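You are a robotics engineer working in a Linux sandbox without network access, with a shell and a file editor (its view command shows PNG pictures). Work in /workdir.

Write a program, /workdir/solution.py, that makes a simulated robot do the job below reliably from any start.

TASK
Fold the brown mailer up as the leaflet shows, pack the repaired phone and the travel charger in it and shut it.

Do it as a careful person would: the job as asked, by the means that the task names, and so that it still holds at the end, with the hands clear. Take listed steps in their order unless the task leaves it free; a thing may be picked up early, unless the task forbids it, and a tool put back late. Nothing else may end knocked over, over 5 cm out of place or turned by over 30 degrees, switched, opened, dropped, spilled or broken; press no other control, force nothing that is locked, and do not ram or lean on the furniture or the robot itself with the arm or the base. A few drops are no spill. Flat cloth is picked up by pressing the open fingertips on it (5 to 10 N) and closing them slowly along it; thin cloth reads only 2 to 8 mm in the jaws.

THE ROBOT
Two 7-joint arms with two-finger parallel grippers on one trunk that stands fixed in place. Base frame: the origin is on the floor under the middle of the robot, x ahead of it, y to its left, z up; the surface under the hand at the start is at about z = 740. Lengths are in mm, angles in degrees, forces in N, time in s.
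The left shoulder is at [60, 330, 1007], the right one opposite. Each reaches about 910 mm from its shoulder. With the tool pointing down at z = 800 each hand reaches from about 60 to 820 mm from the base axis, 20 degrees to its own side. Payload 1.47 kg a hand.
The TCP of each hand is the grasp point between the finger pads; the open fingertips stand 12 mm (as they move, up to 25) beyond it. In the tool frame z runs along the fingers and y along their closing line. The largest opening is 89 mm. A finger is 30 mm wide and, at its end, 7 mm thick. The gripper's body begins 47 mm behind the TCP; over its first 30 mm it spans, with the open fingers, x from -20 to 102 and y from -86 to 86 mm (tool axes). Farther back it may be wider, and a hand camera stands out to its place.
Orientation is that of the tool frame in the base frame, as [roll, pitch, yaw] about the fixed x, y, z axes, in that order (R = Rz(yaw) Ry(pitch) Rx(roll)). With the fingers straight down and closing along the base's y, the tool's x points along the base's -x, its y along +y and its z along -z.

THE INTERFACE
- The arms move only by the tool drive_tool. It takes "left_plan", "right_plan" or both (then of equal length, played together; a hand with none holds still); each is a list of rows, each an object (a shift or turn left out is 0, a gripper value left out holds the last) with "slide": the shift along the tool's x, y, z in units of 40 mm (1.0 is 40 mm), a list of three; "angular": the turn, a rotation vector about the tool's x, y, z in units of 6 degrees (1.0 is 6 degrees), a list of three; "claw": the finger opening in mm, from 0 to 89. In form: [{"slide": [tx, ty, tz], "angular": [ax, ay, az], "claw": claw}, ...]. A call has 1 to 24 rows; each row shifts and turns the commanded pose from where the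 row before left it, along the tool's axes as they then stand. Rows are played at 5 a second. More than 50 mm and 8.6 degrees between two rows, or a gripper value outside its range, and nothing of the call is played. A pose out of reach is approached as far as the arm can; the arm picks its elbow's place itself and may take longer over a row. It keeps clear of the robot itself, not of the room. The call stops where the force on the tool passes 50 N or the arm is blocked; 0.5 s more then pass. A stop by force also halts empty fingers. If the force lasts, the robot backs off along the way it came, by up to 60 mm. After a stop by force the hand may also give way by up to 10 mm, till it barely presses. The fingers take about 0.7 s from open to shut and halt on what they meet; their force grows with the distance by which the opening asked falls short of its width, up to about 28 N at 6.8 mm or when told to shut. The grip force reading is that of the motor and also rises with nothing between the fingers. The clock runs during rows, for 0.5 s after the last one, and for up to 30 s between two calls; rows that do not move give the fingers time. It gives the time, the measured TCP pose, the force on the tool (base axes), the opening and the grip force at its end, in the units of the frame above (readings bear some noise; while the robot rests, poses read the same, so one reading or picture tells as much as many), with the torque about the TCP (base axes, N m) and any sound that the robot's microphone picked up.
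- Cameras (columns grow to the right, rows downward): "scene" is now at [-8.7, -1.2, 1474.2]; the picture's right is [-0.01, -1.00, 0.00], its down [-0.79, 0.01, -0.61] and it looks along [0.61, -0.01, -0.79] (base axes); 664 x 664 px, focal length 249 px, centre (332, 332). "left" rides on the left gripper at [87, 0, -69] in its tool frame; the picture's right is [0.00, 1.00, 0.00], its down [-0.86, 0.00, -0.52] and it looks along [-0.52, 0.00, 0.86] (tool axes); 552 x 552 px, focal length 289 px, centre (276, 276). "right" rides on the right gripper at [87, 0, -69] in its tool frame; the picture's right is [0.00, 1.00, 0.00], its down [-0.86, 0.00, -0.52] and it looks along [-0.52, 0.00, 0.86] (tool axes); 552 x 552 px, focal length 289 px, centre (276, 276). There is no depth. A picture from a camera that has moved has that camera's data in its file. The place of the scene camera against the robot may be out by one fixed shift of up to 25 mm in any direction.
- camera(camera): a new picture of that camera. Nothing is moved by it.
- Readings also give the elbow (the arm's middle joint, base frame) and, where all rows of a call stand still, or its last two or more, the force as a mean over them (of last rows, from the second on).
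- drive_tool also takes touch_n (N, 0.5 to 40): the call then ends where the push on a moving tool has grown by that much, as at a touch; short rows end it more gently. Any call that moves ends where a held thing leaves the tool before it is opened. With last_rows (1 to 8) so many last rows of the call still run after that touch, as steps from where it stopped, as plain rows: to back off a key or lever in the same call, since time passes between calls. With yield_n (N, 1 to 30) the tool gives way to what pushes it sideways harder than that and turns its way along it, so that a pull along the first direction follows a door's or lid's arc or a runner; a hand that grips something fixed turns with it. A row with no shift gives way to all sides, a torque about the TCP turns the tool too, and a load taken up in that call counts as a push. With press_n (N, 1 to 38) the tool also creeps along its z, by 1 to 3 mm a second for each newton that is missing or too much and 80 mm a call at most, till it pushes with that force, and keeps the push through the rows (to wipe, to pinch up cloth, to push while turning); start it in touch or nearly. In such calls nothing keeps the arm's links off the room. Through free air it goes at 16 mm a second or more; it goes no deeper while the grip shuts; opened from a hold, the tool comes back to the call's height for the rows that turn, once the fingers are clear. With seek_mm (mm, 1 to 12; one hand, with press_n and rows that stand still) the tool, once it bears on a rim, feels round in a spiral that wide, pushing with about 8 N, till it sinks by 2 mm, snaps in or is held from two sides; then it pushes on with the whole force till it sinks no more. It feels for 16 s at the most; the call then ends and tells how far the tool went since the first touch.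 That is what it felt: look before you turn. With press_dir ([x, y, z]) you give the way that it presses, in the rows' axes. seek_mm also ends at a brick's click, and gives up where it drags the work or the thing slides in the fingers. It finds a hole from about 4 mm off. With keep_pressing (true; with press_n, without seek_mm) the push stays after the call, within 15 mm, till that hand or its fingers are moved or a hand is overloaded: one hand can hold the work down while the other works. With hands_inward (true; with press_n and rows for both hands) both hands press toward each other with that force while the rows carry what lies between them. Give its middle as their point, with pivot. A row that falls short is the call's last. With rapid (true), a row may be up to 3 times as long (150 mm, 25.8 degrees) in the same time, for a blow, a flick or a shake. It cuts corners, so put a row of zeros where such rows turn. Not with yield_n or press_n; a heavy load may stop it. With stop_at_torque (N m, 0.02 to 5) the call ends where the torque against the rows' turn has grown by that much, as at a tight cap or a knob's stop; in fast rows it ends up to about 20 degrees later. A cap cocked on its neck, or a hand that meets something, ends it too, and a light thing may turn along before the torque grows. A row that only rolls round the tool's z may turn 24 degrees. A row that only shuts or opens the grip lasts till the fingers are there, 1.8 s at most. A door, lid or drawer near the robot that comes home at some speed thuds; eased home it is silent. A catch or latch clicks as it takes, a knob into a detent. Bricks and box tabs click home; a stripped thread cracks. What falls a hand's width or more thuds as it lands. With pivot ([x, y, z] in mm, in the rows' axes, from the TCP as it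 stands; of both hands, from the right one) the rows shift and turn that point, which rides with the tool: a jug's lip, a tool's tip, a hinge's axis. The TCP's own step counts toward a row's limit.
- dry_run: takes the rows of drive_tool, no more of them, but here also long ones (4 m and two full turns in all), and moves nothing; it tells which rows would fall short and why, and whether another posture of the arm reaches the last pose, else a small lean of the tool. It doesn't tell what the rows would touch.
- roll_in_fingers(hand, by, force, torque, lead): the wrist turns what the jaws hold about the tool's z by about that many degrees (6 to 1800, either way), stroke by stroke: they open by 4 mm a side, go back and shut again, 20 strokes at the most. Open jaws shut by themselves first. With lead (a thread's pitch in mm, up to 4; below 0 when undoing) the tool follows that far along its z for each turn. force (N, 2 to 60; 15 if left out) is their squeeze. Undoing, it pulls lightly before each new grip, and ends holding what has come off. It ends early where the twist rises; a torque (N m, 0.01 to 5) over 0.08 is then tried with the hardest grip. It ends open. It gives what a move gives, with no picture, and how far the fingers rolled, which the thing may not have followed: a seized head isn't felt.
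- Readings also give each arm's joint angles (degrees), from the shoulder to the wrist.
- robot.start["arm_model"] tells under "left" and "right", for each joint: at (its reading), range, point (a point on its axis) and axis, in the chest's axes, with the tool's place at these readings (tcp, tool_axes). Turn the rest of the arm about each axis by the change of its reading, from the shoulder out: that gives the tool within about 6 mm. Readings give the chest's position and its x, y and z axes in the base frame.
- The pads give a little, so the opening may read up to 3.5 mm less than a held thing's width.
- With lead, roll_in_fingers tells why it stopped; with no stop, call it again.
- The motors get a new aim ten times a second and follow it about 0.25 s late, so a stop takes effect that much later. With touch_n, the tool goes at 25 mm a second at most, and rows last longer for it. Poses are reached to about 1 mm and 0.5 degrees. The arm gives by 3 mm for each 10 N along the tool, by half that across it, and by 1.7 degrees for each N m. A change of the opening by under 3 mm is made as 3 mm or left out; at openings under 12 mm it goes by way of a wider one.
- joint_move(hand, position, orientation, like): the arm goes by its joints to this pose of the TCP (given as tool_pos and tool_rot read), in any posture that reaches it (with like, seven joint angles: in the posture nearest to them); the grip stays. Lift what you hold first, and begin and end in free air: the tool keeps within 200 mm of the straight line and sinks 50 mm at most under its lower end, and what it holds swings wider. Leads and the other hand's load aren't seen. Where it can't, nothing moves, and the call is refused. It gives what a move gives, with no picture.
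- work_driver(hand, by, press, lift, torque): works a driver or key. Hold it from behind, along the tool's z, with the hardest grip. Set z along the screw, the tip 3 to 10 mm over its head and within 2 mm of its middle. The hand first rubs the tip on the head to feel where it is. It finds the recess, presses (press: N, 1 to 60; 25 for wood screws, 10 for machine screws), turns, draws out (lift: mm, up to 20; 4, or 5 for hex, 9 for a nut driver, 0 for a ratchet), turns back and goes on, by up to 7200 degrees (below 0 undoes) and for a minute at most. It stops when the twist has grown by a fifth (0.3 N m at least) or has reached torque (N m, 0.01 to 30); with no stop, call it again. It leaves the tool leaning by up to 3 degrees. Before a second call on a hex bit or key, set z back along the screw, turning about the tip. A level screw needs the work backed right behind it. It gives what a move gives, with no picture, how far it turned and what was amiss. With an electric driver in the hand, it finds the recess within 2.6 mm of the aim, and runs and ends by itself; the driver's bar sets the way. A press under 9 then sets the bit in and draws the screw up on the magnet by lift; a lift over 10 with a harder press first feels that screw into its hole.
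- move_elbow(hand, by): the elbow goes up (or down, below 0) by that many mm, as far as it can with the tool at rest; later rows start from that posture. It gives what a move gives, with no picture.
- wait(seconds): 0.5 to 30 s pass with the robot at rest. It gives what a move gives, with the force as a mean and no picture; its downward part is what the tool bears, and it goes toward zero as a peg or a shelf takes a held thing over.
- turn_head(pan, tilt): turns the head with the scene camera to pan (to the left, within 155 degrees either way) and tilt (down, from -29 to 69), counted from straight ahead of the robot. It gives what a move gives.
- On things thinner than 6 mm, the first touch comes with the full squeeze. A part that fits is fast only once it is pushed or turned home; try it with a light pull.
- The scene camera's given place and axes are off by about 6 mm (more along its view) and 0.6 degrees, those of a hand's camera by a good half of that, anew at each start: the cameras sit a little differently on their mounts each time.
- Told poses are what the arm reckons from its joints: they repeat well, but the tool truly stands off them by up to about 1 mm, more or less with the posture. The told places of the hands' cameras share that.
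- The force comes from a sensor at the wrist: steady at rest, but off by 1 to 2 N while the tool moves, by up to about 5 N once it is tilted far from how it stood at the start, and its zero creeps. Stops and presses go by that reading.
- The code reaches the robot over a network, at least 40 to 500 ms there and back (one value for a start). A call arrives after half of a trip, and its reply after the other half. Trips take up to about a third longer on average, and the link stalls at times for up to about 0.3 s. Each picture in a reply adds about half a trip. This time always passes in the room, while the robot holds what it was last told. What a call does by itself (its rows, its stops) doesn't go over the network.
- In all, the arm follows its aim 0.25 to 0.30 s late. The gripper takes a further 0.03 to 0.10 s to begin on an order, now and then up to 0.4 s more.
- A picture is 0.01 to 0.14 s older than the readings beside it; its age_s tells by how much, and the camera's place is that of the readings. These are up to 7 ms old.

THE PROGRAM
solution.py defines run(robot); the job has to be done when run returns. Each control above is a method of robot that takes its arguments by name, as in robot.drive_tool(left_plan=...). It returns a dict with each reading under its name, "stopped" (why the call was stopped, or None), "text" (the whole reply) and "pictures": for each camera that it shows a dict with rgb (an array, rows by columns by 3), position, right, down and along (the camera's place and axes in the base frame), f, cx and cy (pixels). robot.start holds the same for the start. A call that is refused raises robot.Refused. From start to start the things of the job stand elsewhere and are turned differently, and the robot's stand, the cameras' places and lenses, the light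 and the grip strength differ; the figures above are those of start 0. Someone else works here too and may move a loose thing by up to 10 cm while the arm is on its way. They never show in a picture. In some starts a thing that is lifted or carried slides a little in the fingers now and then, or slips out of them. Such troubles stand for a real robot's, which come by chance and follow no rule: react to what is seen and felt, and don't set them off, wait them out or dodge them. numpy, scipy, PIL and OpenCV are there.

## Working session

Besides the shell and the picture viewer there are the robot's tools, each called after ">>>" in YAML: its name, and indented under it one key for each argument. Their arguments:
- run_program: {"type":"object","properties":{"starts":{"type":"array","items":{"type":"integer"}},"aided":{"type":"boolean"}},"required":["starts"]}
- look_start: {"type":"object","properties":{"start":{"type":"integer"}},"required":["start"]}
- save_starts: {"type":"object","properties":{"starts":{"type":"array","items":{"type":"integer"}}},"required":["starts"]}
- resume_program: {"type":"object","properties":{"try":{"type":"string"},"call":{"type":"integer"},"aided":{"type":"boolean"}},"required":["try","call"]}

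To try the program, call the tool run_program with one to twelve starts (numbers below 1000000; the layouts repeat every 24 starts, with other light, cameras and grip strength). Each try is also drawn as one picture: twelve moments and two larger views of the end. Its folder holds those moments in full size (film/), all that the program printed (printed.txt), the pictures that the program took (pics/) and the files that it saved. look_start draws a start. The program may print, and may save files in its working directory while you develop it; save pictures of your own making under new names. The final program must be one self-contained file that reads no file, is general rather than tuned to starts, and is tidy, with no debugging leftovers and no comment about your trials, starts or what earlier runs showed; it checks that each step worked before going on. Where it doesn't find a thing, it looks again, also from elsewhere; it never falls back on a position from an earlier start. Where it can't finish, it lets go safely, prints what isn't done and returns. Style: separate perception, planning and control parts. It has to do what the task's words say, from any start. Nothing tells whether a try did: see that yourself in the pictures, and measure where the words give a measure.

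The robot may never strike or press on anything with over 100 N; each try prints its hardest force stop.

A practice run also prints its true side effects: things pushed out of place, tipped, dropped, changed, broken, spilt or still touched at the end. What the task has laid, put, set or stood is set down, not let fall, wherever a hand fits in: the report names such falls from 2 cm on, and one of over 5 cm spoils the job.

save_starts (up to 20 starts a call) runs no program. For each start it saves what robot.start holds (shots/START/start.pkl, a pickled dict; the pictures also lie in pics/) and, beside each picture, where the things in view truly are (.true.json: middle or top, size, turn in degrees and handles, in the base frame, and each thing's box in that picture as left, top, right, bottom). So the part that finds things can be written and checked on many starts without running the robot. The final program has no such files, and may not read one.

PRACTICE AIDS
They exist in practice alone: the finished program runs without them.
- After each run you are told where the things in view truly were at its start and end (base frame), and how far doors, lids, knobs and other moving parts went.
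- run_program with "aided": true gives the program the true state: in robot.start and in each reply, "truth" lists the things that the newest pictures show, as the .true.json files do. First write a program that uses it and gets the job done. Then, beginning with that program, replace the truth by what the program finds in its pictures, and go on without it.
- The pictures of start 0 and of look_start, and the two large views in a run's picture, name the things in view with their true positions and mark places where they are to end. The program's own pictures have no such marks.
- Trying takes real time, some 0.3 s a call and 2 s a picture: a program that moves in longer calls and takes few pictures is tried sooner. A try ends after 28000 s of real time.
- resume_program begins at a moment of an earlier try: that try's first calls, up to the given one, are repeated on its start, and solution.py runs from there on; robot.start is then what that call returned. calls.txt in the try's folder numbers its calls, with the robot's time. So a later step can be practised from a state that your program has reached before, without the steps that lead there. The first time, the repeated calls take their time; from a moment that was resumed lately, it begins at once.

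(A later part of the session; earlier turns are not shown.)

View /workdir/dev/a.png

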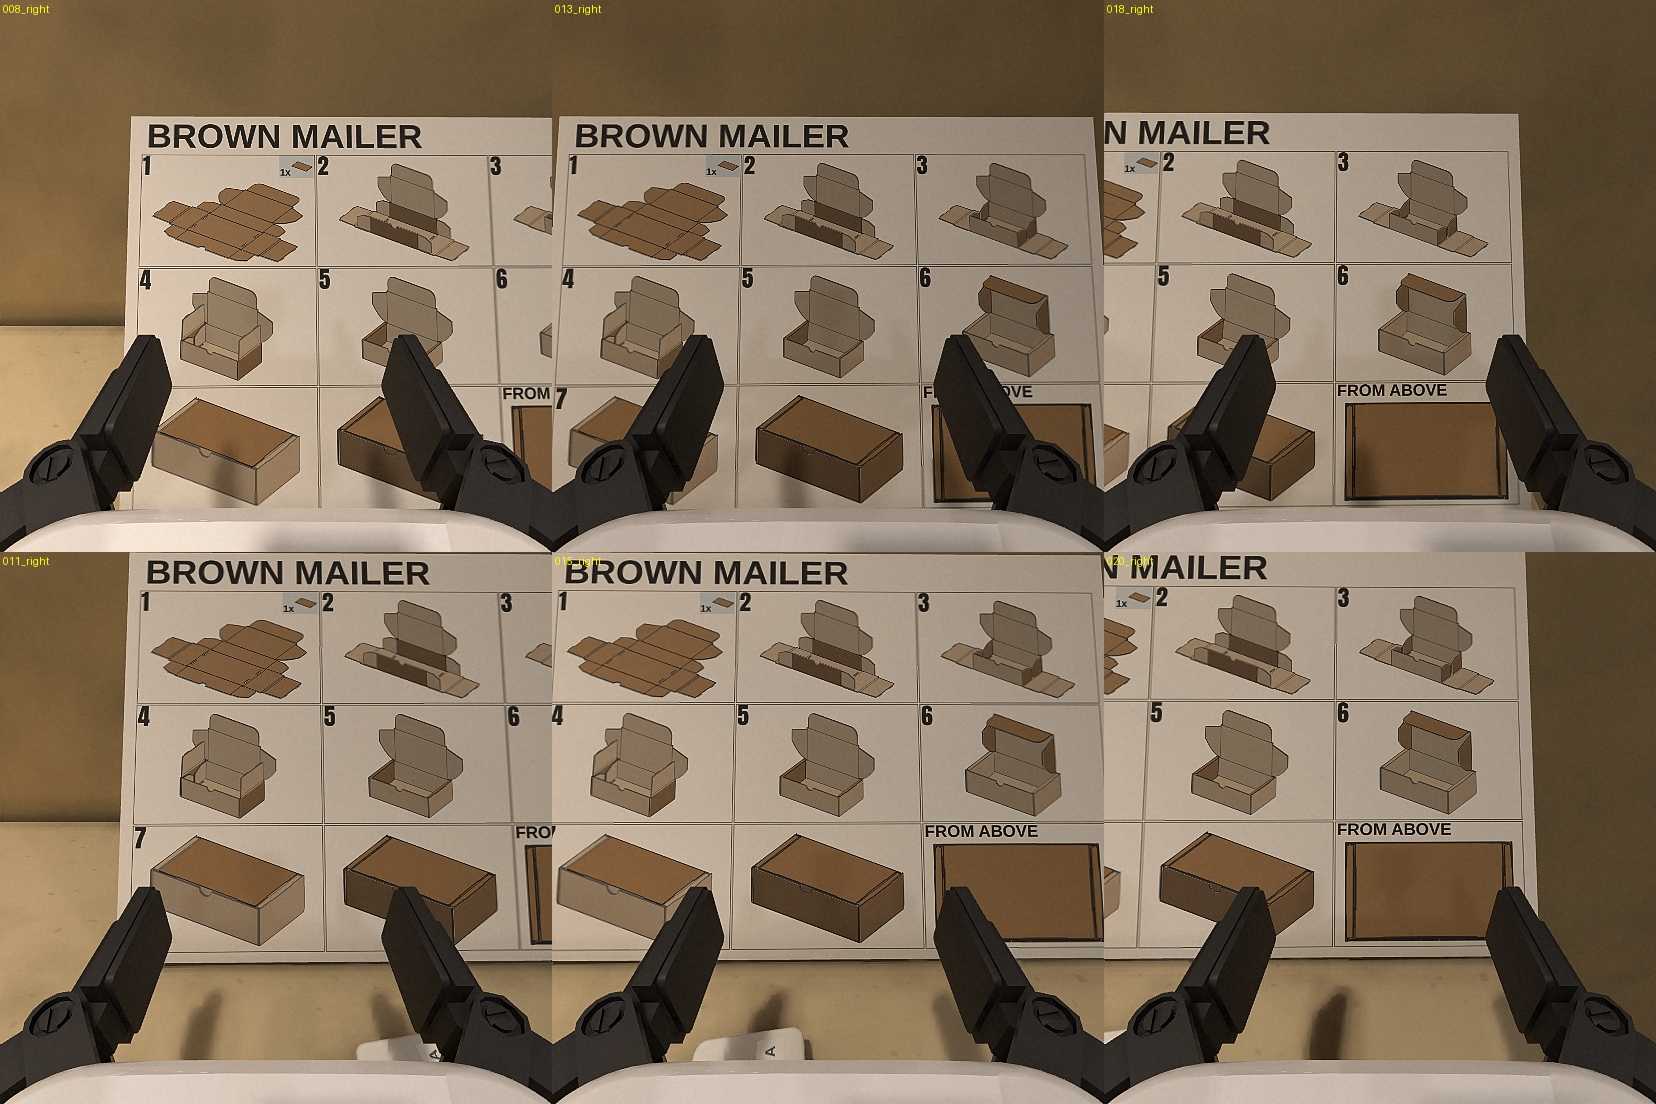

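```bash
cd /workdir; python3 -c "
from PIL import Image
a=Image.open('runs/003_start11/pics/013_right.png').crop((10,150,545,390)).resize((1605,720),Image.BICUBIC); a.save('dev/a.png')"
```

```text
(no output)
```

View /workdir/dev/a.png

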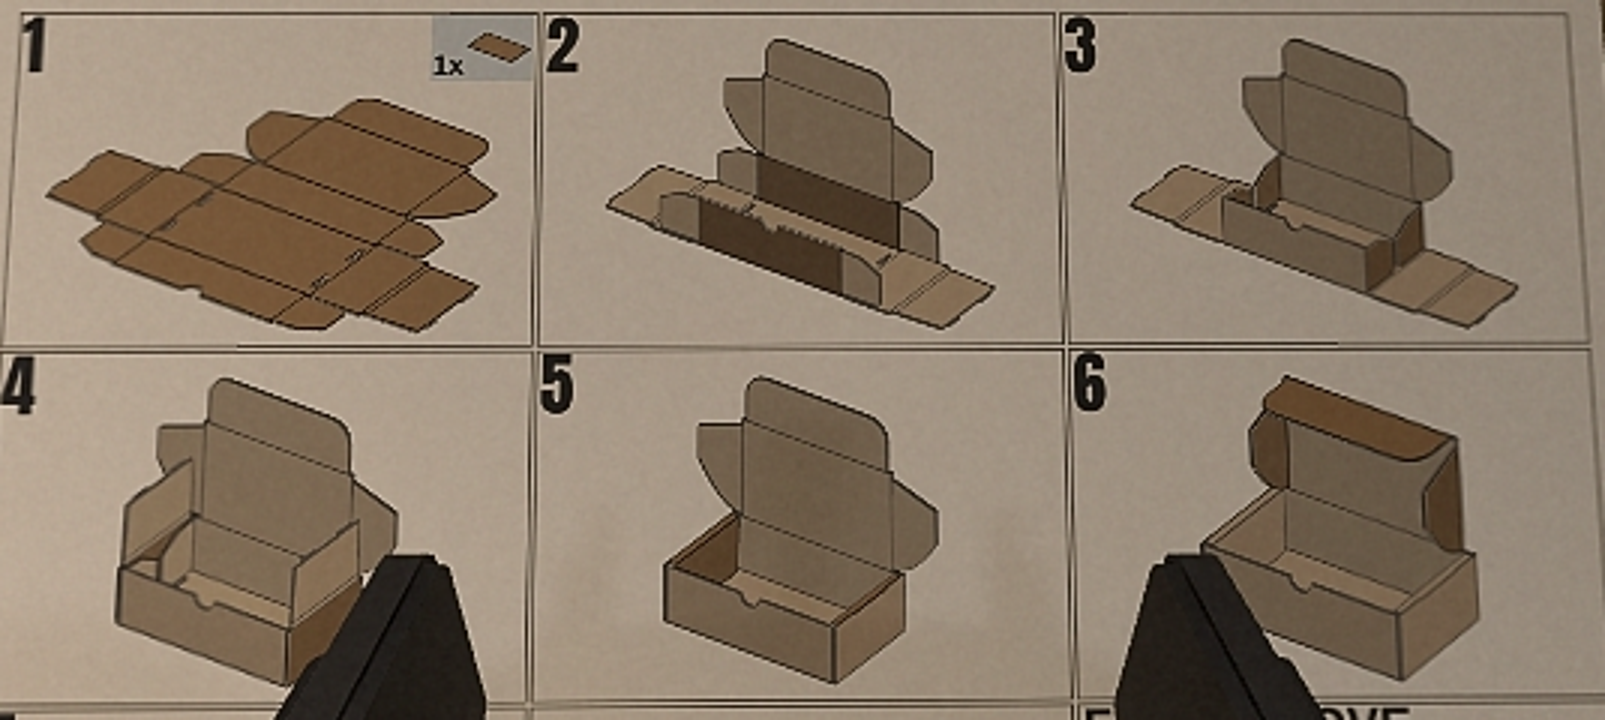

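View /workdir/runs/003_start11/film.png

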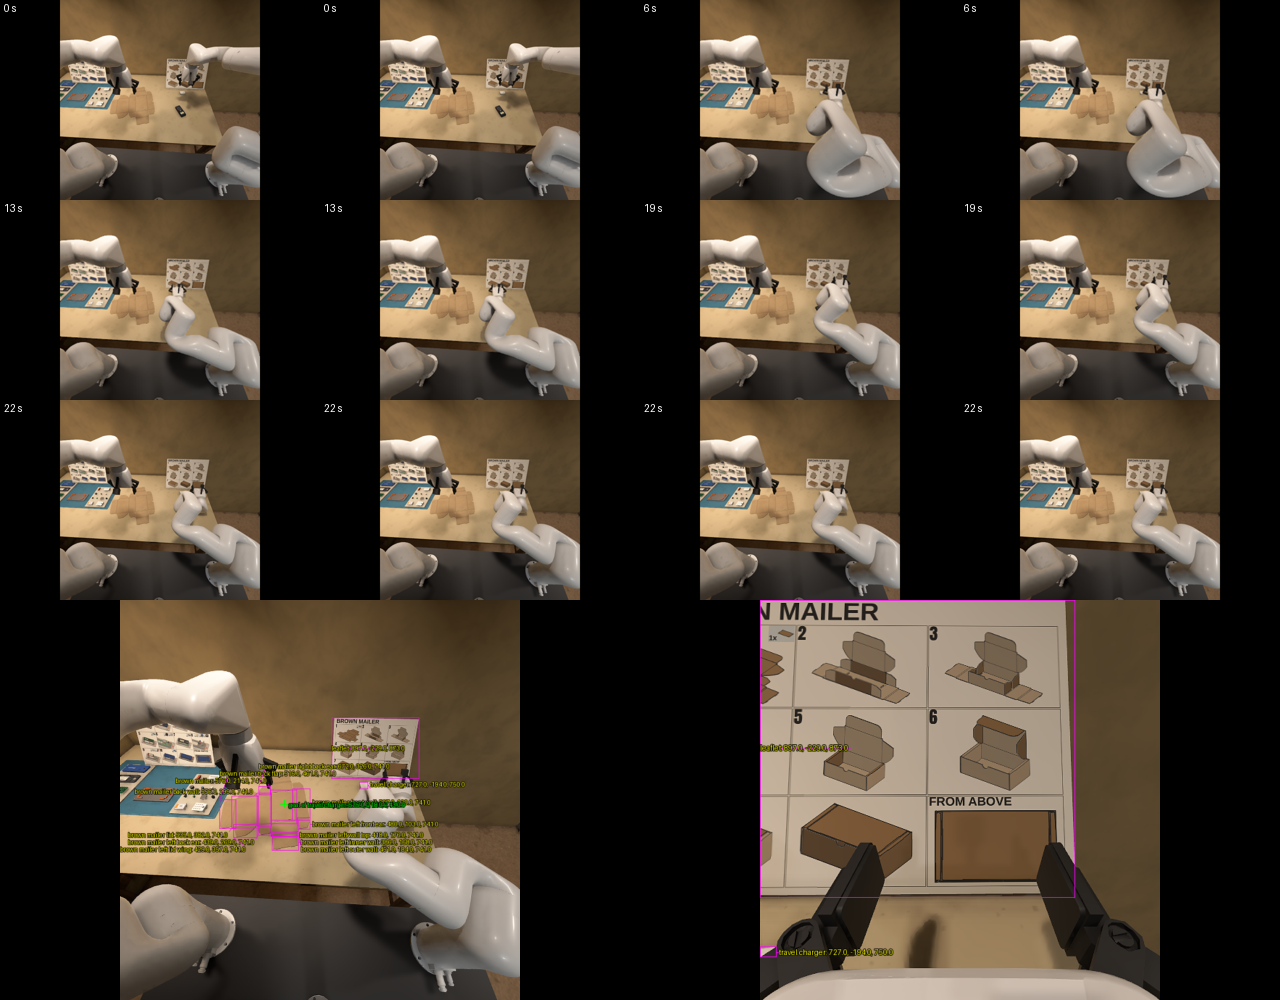

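```bash
cd /workdir; cat > dev/lib0.py <<'E'
import numpy as np, time, json
from scipy.spatial.transform import Rotation as Rot, Slerp
np.set_printoptions(precision=1,suppress=True,linewidth=200)
def rot(ax,deg):
    ax={'x':[1,0,0],'y':[0,1,0],'z':[0,0,1]}[ax] if isinstance(ax,str) else ax
    ax=np.array(ax,float); return Rot.from_rotvec(ax/np.linalg.norm(ax)*np.radians(deg)).as_matrix()
D=np.diag([-1.,1,-1])
V=lambda *a: np.array(a,float)
def tipz(w):
    # fingertip beyond TCP for opening w
    y=w/2+26.0-35.0
    return 59.1+np.sqrt(55.0**2-y*y)+61-150
class Bot:
    def __init__(s,robot):
        s.robot=robot; s.r=robot.start; s.T={}; s.upd(robot.start); s.n=0
    def upd(s,r):
        if 'left_tool_pos' in r: s.r=r
        for t in r.get('truth',[]) or []: s.T[t['name'].replace('brown mailer ','')]=t
        s.last=r
        return r
    def pose(s,h): return np.array(s.r[h+'_tool_pos']), Rot.from_euler('xyz',s.r[h+'_tool_rot'],degrees=True).as_matrix()
    def F(s,h): return np.array(s.r[h+'_contact_force'])
    def call(s,name,**k):
        s.n+=1
        return s.upd(getattr(s.robot,name)(**k))
    def rows(s,p0,R0,p,R,n,claw=None):
        rv=Rot.from_matrix(R0.T@R).as_rotvec(); rows=[];Rc=R0
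        for i in range(n):
            rows.append({'slide':[float(v) for v in Rc.T@(p-p0)/n/40],'angular':[float(v) for v in np.degrees(rv)/n/6]})
            if claw is not None: rows[-1]['claw']=float(claw)
            Rc=Rc@Rot.from_rotvec(rv/n).as_matrix()
        return rows
    def path(s,h,wps,step=40,astep=8,start=None,**k):
        p0,R0=start or s.pose(h); rows=[]
        for w in wps:
            p,R=w[0],w[1]; claw=w[2] if len(w)>2 else None
            if R is None: R=R0
            if p is None: p=p0
            p=np.array(p,float)
            a=np.degrees(np.linalg.norm(Rot.from_matrix(R0.T@R).as_rotvec()))
            n=int(max(1,np.ceil(np.linalg.norm(p-p0)/step),np.ceil(a/astep)))
            rows+=s.rows(p0,R0,p,R,n,claw); p0,R0=p,R
        for i in range(0,len(rows),24):
            r=s.call('drive_tool',**{h+'_plan':rows[i:i+24]},**k)
            if r['stopped']:
                print('  STOP',h,r['stopped']); break
        return r
    def go(s,h,p,R=None,claw=None,**k): return s.path(h,[(p,R,claw)],**k)
    def jm(s,h,p,R,**k):
        return s.call('joint_move',hand=h,position=list(map(float,p)),orientation=list(map(float,Rot.from_matrix(R).as_euler('xyz',degrees=True))),**k)
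    def cam(s,c): return s.call('camera',camera=c)['pictures'][c]
    def frame(s):
        m=s.T['brown mailer']; return V(m['centre'][0],m['centre'][1],740), rot('z',m['yaw'])
    def show(s,tag=''):
        o,B=s.frame()
        print(f'[{s.n}] t={s.r["time_s"]}',tag,*[f'{h[0]}: {B.T@(s.pose(h)[0]-o)} F{B.T@s.F(h)} w{s.r[h+"_grip_width"]}' for h in('left','right')])
        m=s.T['brown mailer']
        print('     box',m['centre'],m['yaw'],m['tilt'],{n:t['now'] for n,t in s.T.items() if 'now' in t and abs(t['now'])>0.5}, s.last.get('sound',''))
E
cat > solution.py <<'E'
import sys; sys.path.insert(0,'/workdir/dev')
from lib0 import *
import os
def run(robot):
    b=Bot(robot); o,B=b.frame()
    print(os.getcwd())
    b.go('right',V(400,-400,1000),D)
    Rv=rot('y',31.2)@D   # camera straight down
    print(Rv@V(-.52,0,.855))
    for (x,y) in [(0,0),(-130,-20),(130,-20),(100,170),(-100,170)]:
        c=o+B@V(x,y,210)
        b.go('left',c-Rv@V(87,0,-69)+V(-20,0,0),Rv)
        b.cam('left')
        print(b.pose('left')[0],c-Rv@V(87,0,-69)+V(-20,0,0))
    # repeatability
    for i in range(4):
        b.call('wait',seconds=0.5); print(b.pose('left')[0],b.r['left_tool_rot'])
    for i in range(3):
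        b.call('drive_tool',left_plan=[{}]); print(b.pose('left')[0],b.r['left_tool_rot'])
    # gripper photos
    b.go('left',V(500,130,960),rot('z',0)@D)
    Rr=rot('x',90)@rot('z',-90)@D
    Rr=np.array([[0,0,1.],[1,0,0],[0,1,0]]).T  # x up, z along +y
    Rr=rot('x',31.2)@Rr
    b.jm('right',V(500,-100,950),Rr)
    for a in (0,90):
        for w in (89,40,0):
            b.go('left',V(500,130,960),rot('z',-a)@D,claw=w)
            b.call('wait',seconds=1)
            b.cam('right'); print(b.pose('left'),b.r['left_grip_width'])
E
```

```text
(no output)
```

>>> run_program:
  starts: [9]
  aided: true

```text
start 9: the program crashed; ended at 19 s after 20 calls; force stops 0; side effects: none; picture: runs/004_start9/film.png
truly, at the start (base frame, mm): brown mailer middle [566.0, 38.0, 741.0], turned -69.0 degrees; repaired phone middle [728.0, -282.0, 748.0], turned 112.0 degrees; brown mailer inside top [569.0, 40.0, 743.0], turned -69.0 degrees; travel charger middle [763.0, -177.0, 750.0], turned -32.0 degrees; brown mailer left front ear middle [443.0, 120.0, 741.0], turned to -0.0 degrees (shut 90.0, open 0.0); brown mailer left wall top middle [508.0, 191.0, 741.0], turned to 0.0 degrees (shut 90.0, open 0.0); brown mailer left inner wall middle [496.0, 222.0, 741.0], turned to 0.0 degrees (shut 90.0, open 0.0); brown mailer left outer wall middle [520.0, 159.0, 741.0], turned to -0.0 degrees (shut 90.0, open 0.0); brown mailer front wall middle [485.0, 8.0, 741.0], turned to 0.0 degrees (shut 90.0, open 0.0); brown mailer left back ear middle [603.0, 181.0, 741.0], turned to 0.0 degrees (shut 90.0, open 0.0); brown mailer right front ear middle [528.0, -104.0, 741.0], turned to -0.0 degrees (shut 90.0, open 0.0); brown mailer back wall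 middle [647.0, 69.0, 741.0], turned to -0.0 degrees (shut 90.0, open 0.0); brown mailer left lid wing middle [688.0, 202.0, 741.0], turned to 0.0 degrees (shut 90.0, open 0.0); brown mailer right inner wall middle [635.0, -145.0, 741.0], turned to 0.0 degrees (shut 90.0, open 0.0); brown mailer right wall top middle [624.0, -114.0, 741.0], turned to 0.0 degrees (shut 90.0, open 0.0); brown mailer lid middle [727.0, 100.0, 741.0], turned to -0.0 degrees (shut 90.0, open 0.0)
truly, at the end (base frame, mm): brown mailer middle [566.0, 38.0, 741.0], turned -69.0 degrees; repaired phone middle [728.0, -282.0, 748.0], turned 112.0 degrees; brown mailer inside top [569.0, 40.0, 743.0], turned -69.0 degrees; travel charger middle [763.0, -177.0, 750.0], turned -32.0 degrees; brown mailer left outer wall middle [520.0, 159.0, 741.0], turned to -0.0 degrees (shut 90.0, open 0.0); brown mailer left front ear middle [443.0, 120.0, 741.0], turned to -0.0 degrees (shut 90.0, open 0.0); brown mailer left wall top middle [508.0, 191.0, 741.0], turned to 0.0 degrees (shut 90.0, open 0.0); brown mailer left inner wall middle [496.0, 222.0, 741.0], turned to 0.0 degrees (shut 90.0, open 0.0); brown mailer left back ear middle [603.0, 181.0, 741.0], turned to 0.0 degrees (shut 90.0, open 0.0); brown mailer front wall middle [485.0, 8.0, 741.0], turned to 0.0 degrees (shut 90.0, open 0.0); brown mailer back wall middle [647.0, 69.0, 741.0], turned to -0.0 degrees (shut 90.0, open 0.0); brown mailer left lid wing middle [688.0, 202.0, 741.0], turned to 0.0 degrees (shut 90.0, open 0.0); brown mailer lid middle [727.0, 100.0, 741.0], turned to -0.0 degrees (shut 90.0, open 0.0); brown mailer right front ear middle [528.0, -104.0, 741.0], turned to -0.0 degrees (shut 90.0, open 0.0); brown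 mailer right outer wall middle [611.0, -82.0, 741.0], turned to -0.0 degrees (shut 90.0, open 0.0); brown mailer right back ear middle [688.0, -43.0, 741.0], turned to 0.0 degrees (shut 90.0, open 0.0)
truly, parts that move: brown mailer left front ear turns from 90 (shut) to 0 (open) degrees: -0 at the start, -0 to -0 on the way, -0 at the end; brown mailer left wall top turns from 90 (shut) to 0 (open) degrees: 0 at the start, 0 to 0 on the way, 0 at the end; brown mailer left inner wall turns from 90 (shut) to 0 (open) degrees: 0 at the start, 0 to 0 on the way, 0 at the end; brown mailer left outer wall turns from 90 (shut) to 0 (open) degrees: -0 at the start, -0 to -0 on the way, -0 at the end; brown mailer front wall turns from 90 (shut) to 0 (open) degrees: 0 at the start, 0 to 0 on the way, 0 at the end; brown mailer left back ear turns from 90 (shut) to 0 (open) degrees: 0 at the start, 0 to 0 on the way, 0 at the end; brown mailer right front ear turns from 90 (shut) to 0 (open) degrees: -0 at the start, -0 to -0 on the way, -0 at the end; brown mailer back wall turns from 90 (shut) to 0 (open) degrees: -0 at the start, -0 to -0 on the way, -0 at the end
/workdir/runs/004_start9
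[ 0.  0. -1.]
[581.7  39.8 849.8] [584.7  38.  845.9]
[519.3 152.3 845.3] [519.4 152.2 845.9]
[570.7  18.9 844.3] [612.6 -90.5 845.9]
[570.8  18.8 844.4] [779.2   5.6 845.9]
[574.2  24.6 843.5] [707.5 192.3 845.9]
[574.3  24.6 843.5] [179.8, -31.0, -179.9]
[574.3  24.6 843.5] [179.8, -31.0, -179.9]
[574.3  24.6 843.5] [179.8, -31.0, -179.9]
[574.3  24.6 843.5] [179.8, -31.0, -179.9]
[574.3  24.6 843.5] [179.8, -31.0, -179.9]
[574.3  24.6 843.5] [179.8, -31.0, -179.8]
[574.3  24.6 843.5] [179.8, -31.0, -179.9]
Traceback (most recent call last):
  File "solution.py", line 25, in run
    b.jm('right',V(500,-100,950),Rr)
    ~~~~^^^^^^^^^^^^^^^^^^^^^^^^^^^^
  File "/workdir/dev/lib0.py", line 50, in jm
    return s.call('joint_move',hand=h,position=list(map(float,p)),orientation=list(map(float,Rot.from_matrix(R).as_euler('xyz',degrees=True))),**k)
           ~~~~~~^^^^^^^^^^^^^^^^^^^^^^^^^^^^^^^^^^^^^^^^^^^^^^^^^^^^^^^^^^^^^^^^^^^^^^^^^^^^^^^^^^^^^^^^^^^^^^^^^^^^^^^^^^^^^^^^^^^^^^^^^^^^^^^^^^
  File "/workdir/dev/lib0.py", line 25, in call
    return s.upd(getattr(s.robot,name)(**k))
                 ~~~~~~~~~~~~~~~~~~~~~^^^^^
Refused: it found no way there; nothing moved
```

```bash
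cd /workdir; cat > dev/kin.py <<'E'
import numpy as np, pickle
from scipy.spatial.transform import Rotation as Rot
def rodr(a,t):
    K=np.array([[0,-a[2],a[1]],[a[2],0,-a[0]],[-a[1],a[0],0]]); return np.eye(3)+np.sin(t)*K+(1-np.cos(t))*K@K
class Arm:
    def __init__(s,start,h):
        m=start['arm_model'][h]; c=np.array(start['chest position'])
        s.at=np.radians(m['at']); s.lo,s.hi=np.radians(m['range']).T
        s.pt=np.array(m['point'])+c; s.ax=np.array(m['axis']); s.ax/=np.linalg.norm(s.ax,axis=1)[:,None]
        s.tcp=np.array(m['tcp'])+c; s.R=np.array(m['tool_axes']).T
    def fk(s,q):
        R=np.eye(3); t=np.zeros(3); P=[];A=[]
        for i in range(7):
            P.append(R@s.pt[i]+t); A.append(R@s.ax[i])
            Ri=rodr(s.ax[i],q[i]-s.at[i]); t=t+R@(s.pt[i]-Ri@s.pt[i]); R=R@Ri
        return R@s.tcp+t,R@s.R,np.array(P),np.array(A)
    def ik(s,p,Rg,q,it=100,margin=3):
        q=q.copy(); m=np.radians(margin)
        for _ in range(it):
            x,R,P,A=s.fk(q)
            e=np.r_[(p-x)/200,Rot.from_matrix(Rg@R.T).as_rotvec()]
            if np.linalg.norm(e)<1e-3: return q,True
            J=np.r_[np.cross(A,x-P).T/200,A.T]
            dq=J.T@np.linalg.solve(J@J.T+0.003*np.eye(6),e)
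            dq*=min(1,0.3/np.abs(dq).max())
            q=np.clip(q+dq,s.lo+m,s.hi-m)
        return q,False
if __name__=='__main__':
    from lib0 import *
    d=pickle.load(open('/workdir/shots/0/start.pkl','rb'))
    for h in('left','right'):
        a=Arm(d,h); print(h,a.fk(np.zeros(7)))
    a=Arm(d,'left')
    for tilt in (-30,-15,0,15,30,45,60,80):
        for r in np.arange(900,400,-10):
            q,ok=a.ik(V(60+r,330,770),rot('y',-tilt)@D,np.radians([0,30,0,90,0,60,-170.]))
            if ok: print(tilt,r,np.degrees(q)); break
E
cd dev; python3 kin.py
```

```text
left (array([ -40.8,  330. , 1889.3]), array([[-1., -0.,  0.],
       [ 0., -1.,  0.],
       [ 0.,  0.,  1.]]), array([[  60.1,  330. , 1007. ],
       [  60.1,  330. , 1007. ],
       [  60.1,  330. , 1300. ],
       [ 112.6,  329.9, 1300. ],
       [  35.2,  329.9, 1642.5],
       [  35.2,  329.9, 1642.5],
       [ -40.8,  330. , 1739.5]]), array([[ 0.,  0., -1.],
       [ 0.,  1.,  0.],
       [-0.,  0., -1.],
       [ 0.,  1.,  0.],
       [-0.,  0., -1.],
       [ 0.,  1., -0.],
       [-0., -0., -1.]]))
right (array([ -41. , -329.9, 1889.3]), array([[-1., -0., -0.],
       [ 0., -1.,  0.],
       [-0.,  0.,  1.]]), array([[  60.1, -330. , 1007. ],
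       [  60.1, -330. , 1007. ],
       [  60.1, -330. , 1300. ],
       [ 112.7, -330.1, 1300. ],
       [  35.1, -330. , 1642.5],
       [  35.1, -330. , 1642.5],
       [ -40.9, -330. , 1739.5]]), array([[ 0.,  0.,  1.],
       [-0.,  1.,  0.],
       [ 0., -0.,  1.],
       [ 0.,  1.,  0.],
       [-0., -0.,  1.],
       [ 0.,  1.,  0.],
       [-0.,  0.,  1.]]))
-30 570 [ -10.6   64.6   22.6   51.9  -17.9   96.7 -172. ]
-15 640 [ -10.5   65.3   23.5   49.6  -20.6   83.5 -172. ]
0 700 [ -10.    63.3   20.2   54.3  -19.9   65.2 -172. ]
15 770 [  -8.3   69.1   18.5   47.9  -21.3   50.5 -172. ]
30 830 [  -6.2   78.7   17.7   36.6  -23.3   36.7 -172. ]
45 860 [  -3.7   81.9    8.4   38.7  -16.1   15.  -172. ]
60 870 [  -1.    88.3    0.1   37.1   -8.6   -5.4 -172. ]
80 860 [   2.1  113.8 -132.3   25.5   31.4  -17.   -76.5]
```

```bash
cd /workdir; cat > solution.py <<'E'
import sys; sys.path.insert(0,'/workdir/dev')
from lib0 import *
import os
def run(robot):
    b=Bot(robot); o,B=b.frame()
    b.go('left',V(450,350,1000),D)
    for h,x,y in [('right',520,-110),('right',620,-20),('right',480,0),('left',500,170),('left',630,160)]:
        if h=='left' and x==500: b.go('right',V(400,-300,1000),D)
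        b.go(h,V(x,y,850),D)
        b.cam(h)
    # gripper photos
    b.go('left',V(450,130,960),D)
    Rr=rot('x',60)@rot('z',90)@D
    print(Rr@V(-.52,0,.855))
    b.go('right',V(450,-200,1000),rot('z',90)@D)
    b.go('right',V(450,-60,1050),Rr)
    print(b.r['text'])
    for a in (0,90):
        for w in (89,40,0):
            b.go('left',V(450,130,960),rot('z',-a)@D,claw=w)
            b.call('wait',seconds=1)
            b.cam('right'); print(b.pose('left'),b.r['left_grip_width'])
E
```

```text
(no output)
```

>>> run_program:
  starts: [9]

```text
start 9: the program crashed; ended at 0 s after 0 calls; force stops 0; side effects: none; picture: runs/005_start9/film.png
truly, at the start (base frame, mm): brown mailer middle [566.0, 38.0, 741.0], turned -69.0 degrees; repaired phone middle [728.0, -282.0, 748.0], turned 112.0 degrees; brown mailer inside top [569.0, 40.0, 743.0], turned -69.0 degrees; travel charger middle [763.0, -177.0, 750.0], turned -32.0 degrees; brown mailer left front ear middle [443.0, 120.0, 741.0], turned to -0.0 degrees (shut 90.0, open 0.0); brown mailer left wall top middle [508.0, 191.0, 741.0], turned to 0.0 degrees (shut 90.0, open 0.0); brown mailer left inner wall middle [496.0, 222.0, 741.0], turned to 0.0 degrees (shut 90.0, open 0.0); brown mailer left outer wall middle [520.0, 159.0, 741.0], turned to -0.0 degrees (shut 90.0, open 0.0); brown mailer front wall middle [485.0, 8.0, 741.0], turned to 0.0 degrees (shut 90.0, open 0.0); brown mailer left back ear middle [603.0, 181.0, 741.0], turned to 0.0 degrees (shut 90.0, open 0.0); brown mailer right front ear middle [528.0, -104.0, 741.0], turned to -0.0 degrees (shut 90.0, open 0.0); brown mailer back wall middle [647.0, 69.0, 741.0], turned to -0.0 degrees (shut 90.0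, open 0.0); brown mailer left lid wing middle [688.0, 202.0, 741.0], turned to 0.0 degrees (shut 90.0, open 0.0); brown mailer right inner wall middle [635.0, -145.0, 741.0], turned to 0.0 degrees (shut 90.0, open 0.0); brown mailer right wall top middle [624.0, -114.0, 741.0], turned to 0.0 degrees (shut 90.0, open 0.0); brown mailer lid middle [727.0, 100.0, 741.0], turned to -0.0 degrees (shut 90.0, open 0.0)
truly, at the end (base frame, mm): brown mailer middle [566.0, 38.0, 741.0], turned -69.0 degrees; repaired phone middle [728.0, -282.0, 748.0], turned 112.0 degrees; brown mailer inside top [569.0, 40.0, 743.0], turned -69.0 degrees; travel charger middle [763.0, -177.0, 750.0], turned -32.0 degrees; brown mailer left front ear middle [443.0, 120.0, 741.0], turned to -0.0 degrees (shut 90.0, open 0.0); brown mailer left wall top middle [508.0, 191.0, 741.0], turned to 0.0 degrees (shut 90.0, open 0.0); brown mailer left inner wall middle [496.0, 222.0, 741.0], turned to 0.0 degrees (shut 90.0, open 0.0); brown mailer left outer wall middle [520.0, 159.0, 741.0], turned to -0.0 degrees (shut 90.0, open 0.0); brown mailer front wall middle [485.0, 8.0, 741.0], turned to 0.0 degrees (shut 90.0, open 0.0); brown mailer left back ear middle [603.0, 181.0, 741.0], turned to 0.0 degrees (shut 90.0, open 0.0); brown mailer right front ear middle [528.0, -104.0, 741.0], turned to -0.0 degrees (shut 90.0, open 0.0); brown mailer back wall middle [647.0, 69.0, 741.0], turned to -0.0 degrees (shut 90.0, open 0.0); brown mailer left lid wing middle [688.0, 202.0, 741.0], turned to 0.0 degrees (shut 90.0, open 0.0); brown mailer right inner wall middle [635.0, -145.0, 741.0], turned to 0.0 degrees (shut 90.0, open 0.0); brown mailer right wall top middle [624.0, -114.0, 741.0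], turned to 0.0 degrees (shut 90.0, open 0.0); brown mailer lid middle [727.0, 100.0, 741.0], turned to -0.0 degrees (shut 90.0, open 0.0)
truly, parts that move: brown mailer left front ear turns from 90 (shut) to 0 (open) degrees: -0 at the start, -0 to -0 on the way, -0 at the end; brown mailer left wall top turns from 90 (shut) to 0 (open) degrees: 0 at the start, 0 to 0 on the way, 0 at the end; brown mailer left inner wall turns from 90 (shut) to 0 (open) degrees: 0 at the start, 0 to 0 on the way, 0 at the end; brown mailer left outer wall turns from 90 (shut) to 0 (open) degrees: -0 at the start, -0 to -0 on the way, -0 at the end; brown mailer front wall turns from 90 (shut) to 0 (open) degrees: 0 at the start, 0 to 0 on the way, 0 at the end; brown mailer left back ear turns from 90 (shut) to 0 (open) degrees: 0 at the start, 0 to 0 on the way, 0 at the end; brown mailer right front ear turns from 90 (shut) to 0 (open) degrees: -0 at the start, -0 to -0 on the way, -0 at the end; brown mailer back wall turns from 90 (shut) to 0 (open) degrees: -0 at the start, -0 to -0 on the way, -0 at the end
Traceback (most recent call last):
  File "solution.py", line 5, in run
    b=Bot(robot); o,B=b.frame()
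                      ~~~~~~~^^
  File "/workdir/dev/lib0.py", line 53, in frame
    m=s.T['brown mailer']; return V(m['centre'][0],m['centre'][1],740), rot('z',m['yaw'])
      ~~~^^^^^^^^^^^^^^^^
KeyError: 'brown mailer'
```

>>> run_program:
  starts: [9]
  aided: true

```text
start 9: the program ran to its end; ended at 37 s after 33 calls; force stops 0; side effects: none; picture: runs/006_start9/film.png
truly, at the start (base frame, mm): brown mailer middle [566.0, 38.0, 741.0], turned -69.0 degrees; repaired phone middle [728.0, -282.0, 748.0], turned 112.0 degrees; brown mailer inside top [569.0, 40.0, 743.0], turned -69.0 degrees; travel charger middle [763.0, -177.0, 750.0], turned -32.0 degrees; brown mailer left front ear middle [443.0, 120.0, 741.0], turned to -0.0 degrees (shut 90.0, open 0.0); brown mailer left wall top middle [508.0, 191.0, 741.0], turned to 0.0 degrees (shut 90.0, open 0.0); brown mailer left inner wall middle [496.0, 222.0, 741.0], turned to 0.0 degrees (shut 90.0, open 0.0); brown mailer left outer wall middle [520.0, 159.0, 741.0], turned to -0.0 degrees (shut 90.0, open 0.0); brown mailer front wall middle [485.0, 8.0, 741.0], turned to 0.0 degrees (shut 90.0, open 0.0); brown mailer left back ear middle [603.0, 181.0, 741.0], turned to 0.0 degrees (shut 90.0, open 0.0); brown mailer right front ear middle [528.0, -104.0, 741.0], turned to -0.0 degrees (shut 90.0, open 0.0); brown mailer back wall middle [647.0, 69.0, 741.0], turned to -0.0 degrees (shut 90.0, open 0.0); brown mailer left lid wing middle [688.0, 202.0, 741.0], turned to 0.0 degrees (shut 90.0, open 0.0); brown mailer right inner wall middle [635.0, -145.0, 741.0], turned to 0.0 degrees (shut 90.0, open 0.0); brown mailer right wall top middle [624.0, -114.0, 741.0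], turned to 0.0 degrees (shut 90.0, open 0.0); brown mailer lid middle [727.0, 100.0, 741.0], turned to -0.0 degrees (shut 90.0, open 0.0)
truly, at the end (base frame, mm): brown mailer middle [566.0, 38.0, 741.0], turned -69.0 degrees; repaired phone middle [728.0, -282.0, 748.0], turned 112.0 degrees; brown mailer inside top [569.0, 40.0, 743.0], turned -69.0 degrees; travel charger middle [763.0, -177.0, 750.0], turned -32.0 degrees; brown mailer left front ear middle [443.0, 120.0, 741.0], turned to -0.0 degrees (shut 90.0, open 0.0); brown mailer left outer wall middle [520.0, 159.0, 741.0], turned to -0.0 degrees (shut 90.0, open 0.0); brown mailer left wall top middle [508.0, 191.0, 741.0], turned to 0.0 degrees (shut 90.0, open 0.0); brown mailer left inner wall middle [496.0, 222.0, 741.0], turned to 0.0 degrees (shut 90.0, open 0.0); brown mailer front wall middle [485.0, 8.0, 741.0], turned to 0.0 degrees (shut 90.0, open 0.0); brown mailer left back ear middle [603.0, 181.0, 741.0], turned to 0.0 degrees (shut 90.0, open 0.0); brown mailer right front ear middle [528.0, -104.0, 741.0], turned to -0.0 degrees (shut 90.0, open 0.0); brown mailer back wall middle [647.0, 69.0, 741.0], turned to -0.0 degrees (shut 90.0, open 0.0); brown mailer right inner wall middle [635.0, -145.0, 741.0], turned to 0.0 degrees (shut 90.0, open 0.0); brown mailer right wall top middle [624.0, -114.0, 741.0], turned to 0.0 degrees (shut 90.0, open 0.0); brown mailer left lid wing middle [688.0, 202.0, 741.0], turned to 0.0 degrees (shut 90.0, open 0.0); brown mailer right outer wall middle [611.0, -82.0, 741.0], turned to -0.0 degrees (shut 90.0, open 0.0)
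truly, parts that move: brown mailer left front ear turns from 90 (shut) to 0 (open) degrees: -0 at the start, -0 to -0 on the way, -0 at the end; brown mailer left wall top turns from 90 (shut) to 0 (open) degrees: 0 at the start, 0 to 0 on the way, 0 at the end; brown mailer left inner wall turns from 90 (shut) to 0 (open) degrees: 0 at the start, 0 to 0 on the way, 0 at the end; brown mailer left outer wall turns from 90 (shut) to 0 (open) degrees: -0 at the start, -0 to -0 on the way, -0 at the end; brown mailer front wall turns from 90 (shut) to 0 (open) degrees: 0 at the start, 0 to 0 on the way, 0 at the end; brown mailer left back ear turns from 90 (shut) to 0 (open) degrees: 0 at the start, 0 to 0 on the way, 0 at the end; brown mailer right front ear turns from 90 (shut) to 0 (open) degrees: -0 at the start, -0 to -0 on the way, -0 at the end; brown mailer back wall turns from 90 (shut) to 0 (open) degrees: -0 at the start, -0 to -0 on the way, -0 at the end
[0. 1. 0.]
time_s: 18.6
left_tool_pos: [449.5, 130.9, 959.6]
left_tool_rot: [-180.0, 0.3, 180.0]
left_contact_force: [-0.2, 0.1, 0.3]
left_ft_torque: [-0.02, -0.03, 0.0]
left_grip_width: 88.7
left_finger_force: 0.1
left_joint angles: [42.7, -5.9, -15.1, 124.6, -1.9, 60.9, -151.4]
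left_elbow: [84.1, 325.9, 1304.0]
right_tool_pos: [443.1, -208.7, 1001.6]
right_tool_rot: [179.6, 2.3, -103.2]
right_contact_force: [0.2, 0.0, -0.2]
right_ft_torque: [0.01, 0.03, 0.0]
right_grip_width: 88.7
right_finger_force: 0.0
right_joint angles: [159.0, -114.5, -25.1, 117.2, -88.3, 154.9, -175.1]
right_elbow: [335.1, -412.0, 928.9]
right hand out of reach, approached as far as the arm can: row 1 (row 1: joint 2, 7 at its end (1 is at the shoulder); short by 14.0 mm and 5.0 degrees)
right joints allow a turn about the tool's z of: [350.0, 0.0]
chest position: [-0.1, -0.0, 1007.0]
chest axes: [[1.0, 0.0, 0.0], [0.0, 1.0, 0.0], [0.0, 0.0, 1.0]]
head pan, tilt: [-13.2, 52.9]
(array([448.9, 129.8, 959.7]), array([[-1.,  0.,  0.],
       [ 0.,  1., -0.],
       [-0., -0., -1.]])) 88.7
(array([450.7, 129.9, 960.1]), array([[-1.,  0., -0.],
       [ 0.,  1., -0.],
       [ 0., -0., -1.]])) 40.5
(array([450. , 130.2, 960.4]), array([[-1.,  0., -0.],
       [ 0.,  1., -0.],
       [ 0., -0., -1.]])) 0.0
(array([449.9, 130.2, 959.4]), array([[-0.2,  1. , -0. ],
       [ 1. ,  0.2,  0. ],
       [ 0. , -0. , -1. ]])) 88.7
(array([449.9, 130.2, 959.4]), array([[-0.2,  1. , -0. ],
       [ 1. ,  0.2,  0. ],
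       [ 0. , -0. , -1. ]])) 40.1
(array([449.9, 130.2, 959.4]), array([[-0.2,  1. , -0. ],
       [ 1. ,  0.2,  0. ],
       [ 0. , -0. , -1. ]])) 0.0
```

```bash
cd /workdir; ls runs/006_start9/pics | grep png | tr '\n' ' '; cat > dev/ortho.py <<'E'
import json,cv2,numpy as np,sys
from lib0 import *
def load(f):
    c=json.load(open(f[:-4]+'.json')); c={k:np.array(v) for k,v in c.items()}; c['rgb']=cv2.imread(f)[...,::-1].copy(); return c
def proj(c,P):
    d=P-c['position']; z=d@c['along']; return np.stack([c['cx']+c['f']*(d@c['right'])/z,c['cy']+c['f']*(d@c['down'])/z],-1)
def ortho(c,o,B,x0,x1,y0,y1,s,z=2.7):
    X,Y=np.meshgrid(np.arange(x0,x1,1/s),np.arange(y1,y0,-1/s))
    P=np.stack([X,Y,X*0+z],-1)@B.T+o
    uv=(proj(c,P)-0.5).astype(np.float32)
    return cv2.remap(c['rgb'],uv[...,0],uv[...,1],cv2.INTER_CUBIC)
if __name__=='__main__':
    import glob
    fs=sorted(glob.glob('/workdir/runs/006_start9/pics/*t.png'))[2:7]
    o,B=V(566,38,740),rot('z',-69)
    im=ortho(load(fs[0]),o,B,0,240,-130,130,4); im2=ortho(load(fs[4]),o,B,-160,20,30,290,4)
    for I,x0,y1 in((im,0,130),(im2,-160,290)):
        for x in range(-240,240,20):
            for y in range(-140,300,20):
                cv2.circle(I,((x-x0)*4,(y1-y)*4),1,(0,0,255),-1)
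                if x%40==0 and y%40==0: cv2.putText(I,f'{x},{y}',((x-x0)*4+2,(y1-y)*4-2),0,0.35,(0,0,255))
    cv2.imwrite('/workdir/dev/a.png',np.hstack([im,im2])[...,::-1])
E
cd dev; python3 ortho.py
```

```text
000_left.png 000_right.png 000_scene.png 003_right.png 006_right.png 008_right.png 012_left.png 014_left.png 021_right.png 025_right.png 028_right.png 032_right.png 035_right.png 039_right.png 
```

View /workdir/dev/a.png

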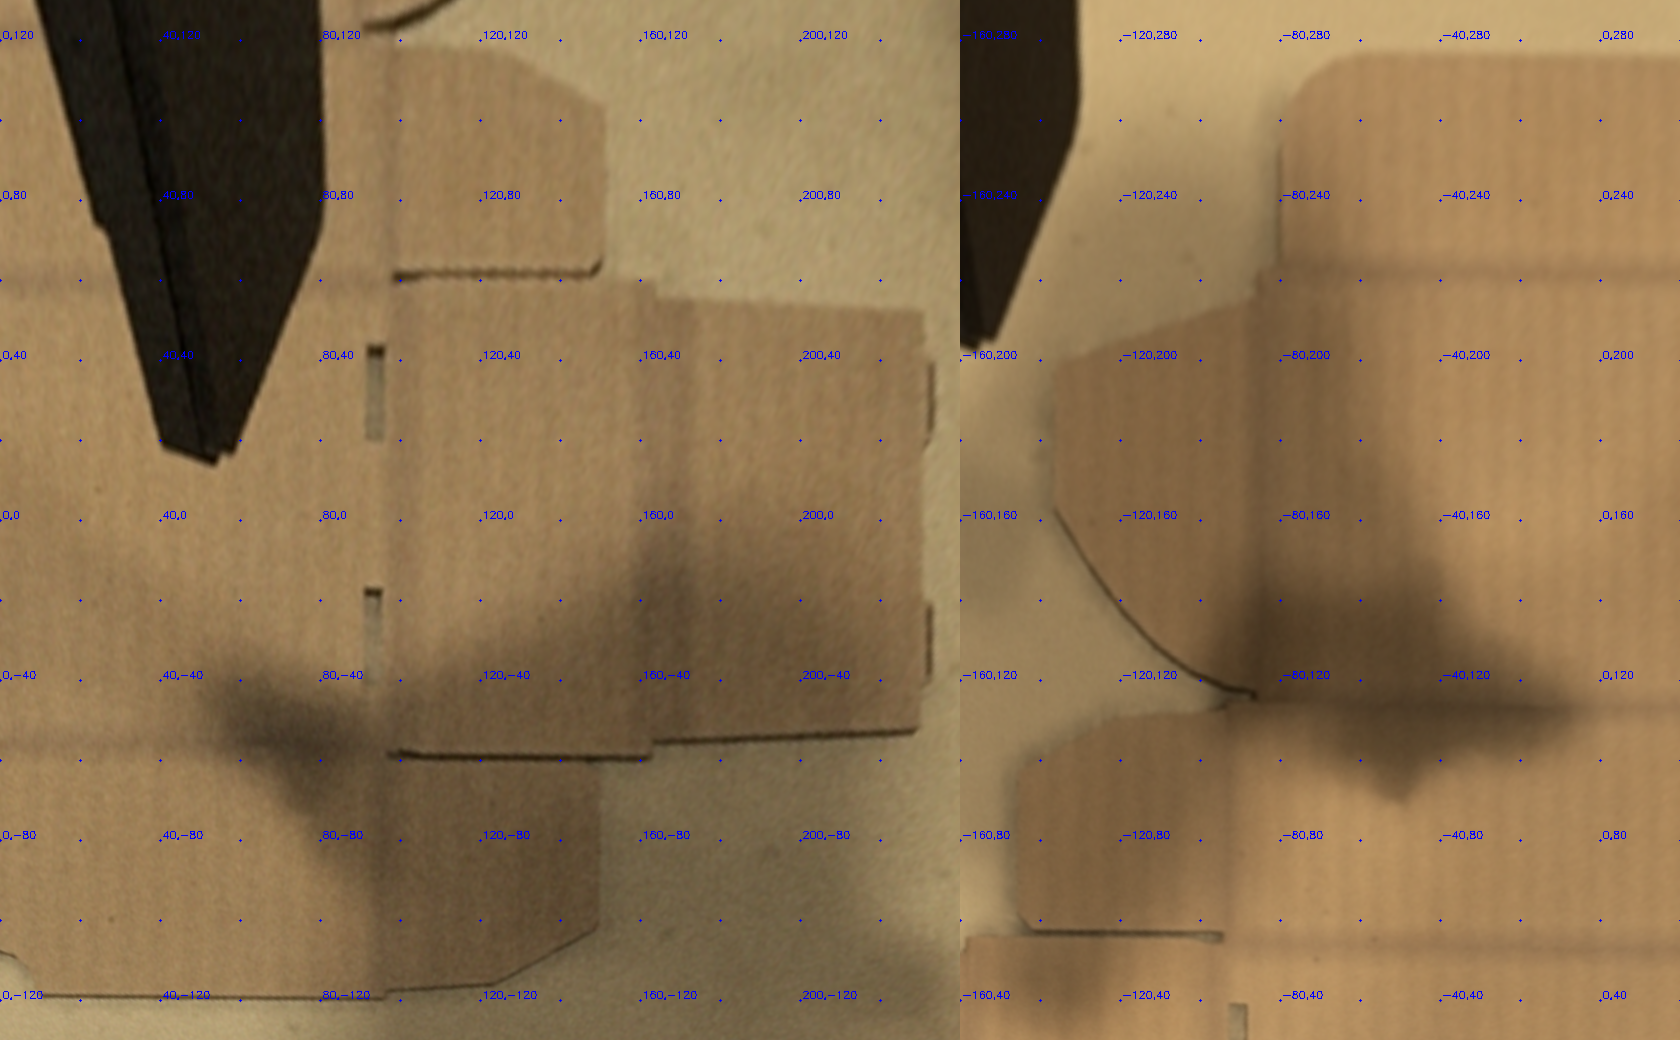

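```bash
cd /workdir; cat >> dev/lib0.py <<'E'
from kin import Arm
def toolR(cam_az,tilt_az=0,tilt=0):
    """tool down, camera toward azimuth cam_az (deg); then the hand body leans toward azimuth tilt_az by tilt"""
    R=rot('z',cam_az+180)@D
    a=np.radians(tilt_az)
    return rot([-np.sin(a),np.cos(a),0],tilt)@R
def natural(b,h,p,R):
    arm=Arm(b.robot.start,h); sg=-1 if h=='left' else 1
    sh=arm.pt[0]; w=p-R[:,2]*200; az=np.arctan2(*(w-sh)[1::-1]); best=None
    for q7 in (-2,0,2):
      for q5 in (0,-1,1):
        q,ok=arm.ik(p,R,np.array([sg*az,0.3,0,1.8,q5,1.0,q7]))
        if ok:
            c=abs(q[2])+0.3*abs(q[6])+0.3*abs(q[4])
            if best is None or c<best[0]: best=(c,q)
    return None if best is None else np.degrees(best[1])
def jgo(b,h,p,R):
    q=natural(b,h,p,R)
    r=b.jm(h,p,R,like=[float(v) for v in q])
    print('  jgo',h,q,'->',r[h+'_joint angles'],r['stopped'])
E
sed -i 's/^    from lib0 import \*/    from lib0 import V,rot,D/' dev/kin.py
cat > solution.py <<'E'
import sys; sys.path.insert(0,'/workdir/dev')
from lib0 import *
def run(robot):
    b=Bot(robot); o,B=b.frame()
    jgo(b,'left',V(450,130,960),toolR(90))
    Rr=toolR(-90,-90,60)
    print(Rr@V(-.52,0,.855))
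    Rr=toolR(90,-90,121)
    print(Rr@V(-.52,0,.855))
    jgo(b,'right',V(450,-60,900),Rr)
    for a in (90,0):
        for w in (89,40,0):
            b.go('left',V(450,130,960),toolR(a),claw=w)
            b.call('wait',seconds=1)
            b.cam('right'); print(b.pose('left')[0],b.r['left_grip_width'])
E
```

```text
(no output)
```

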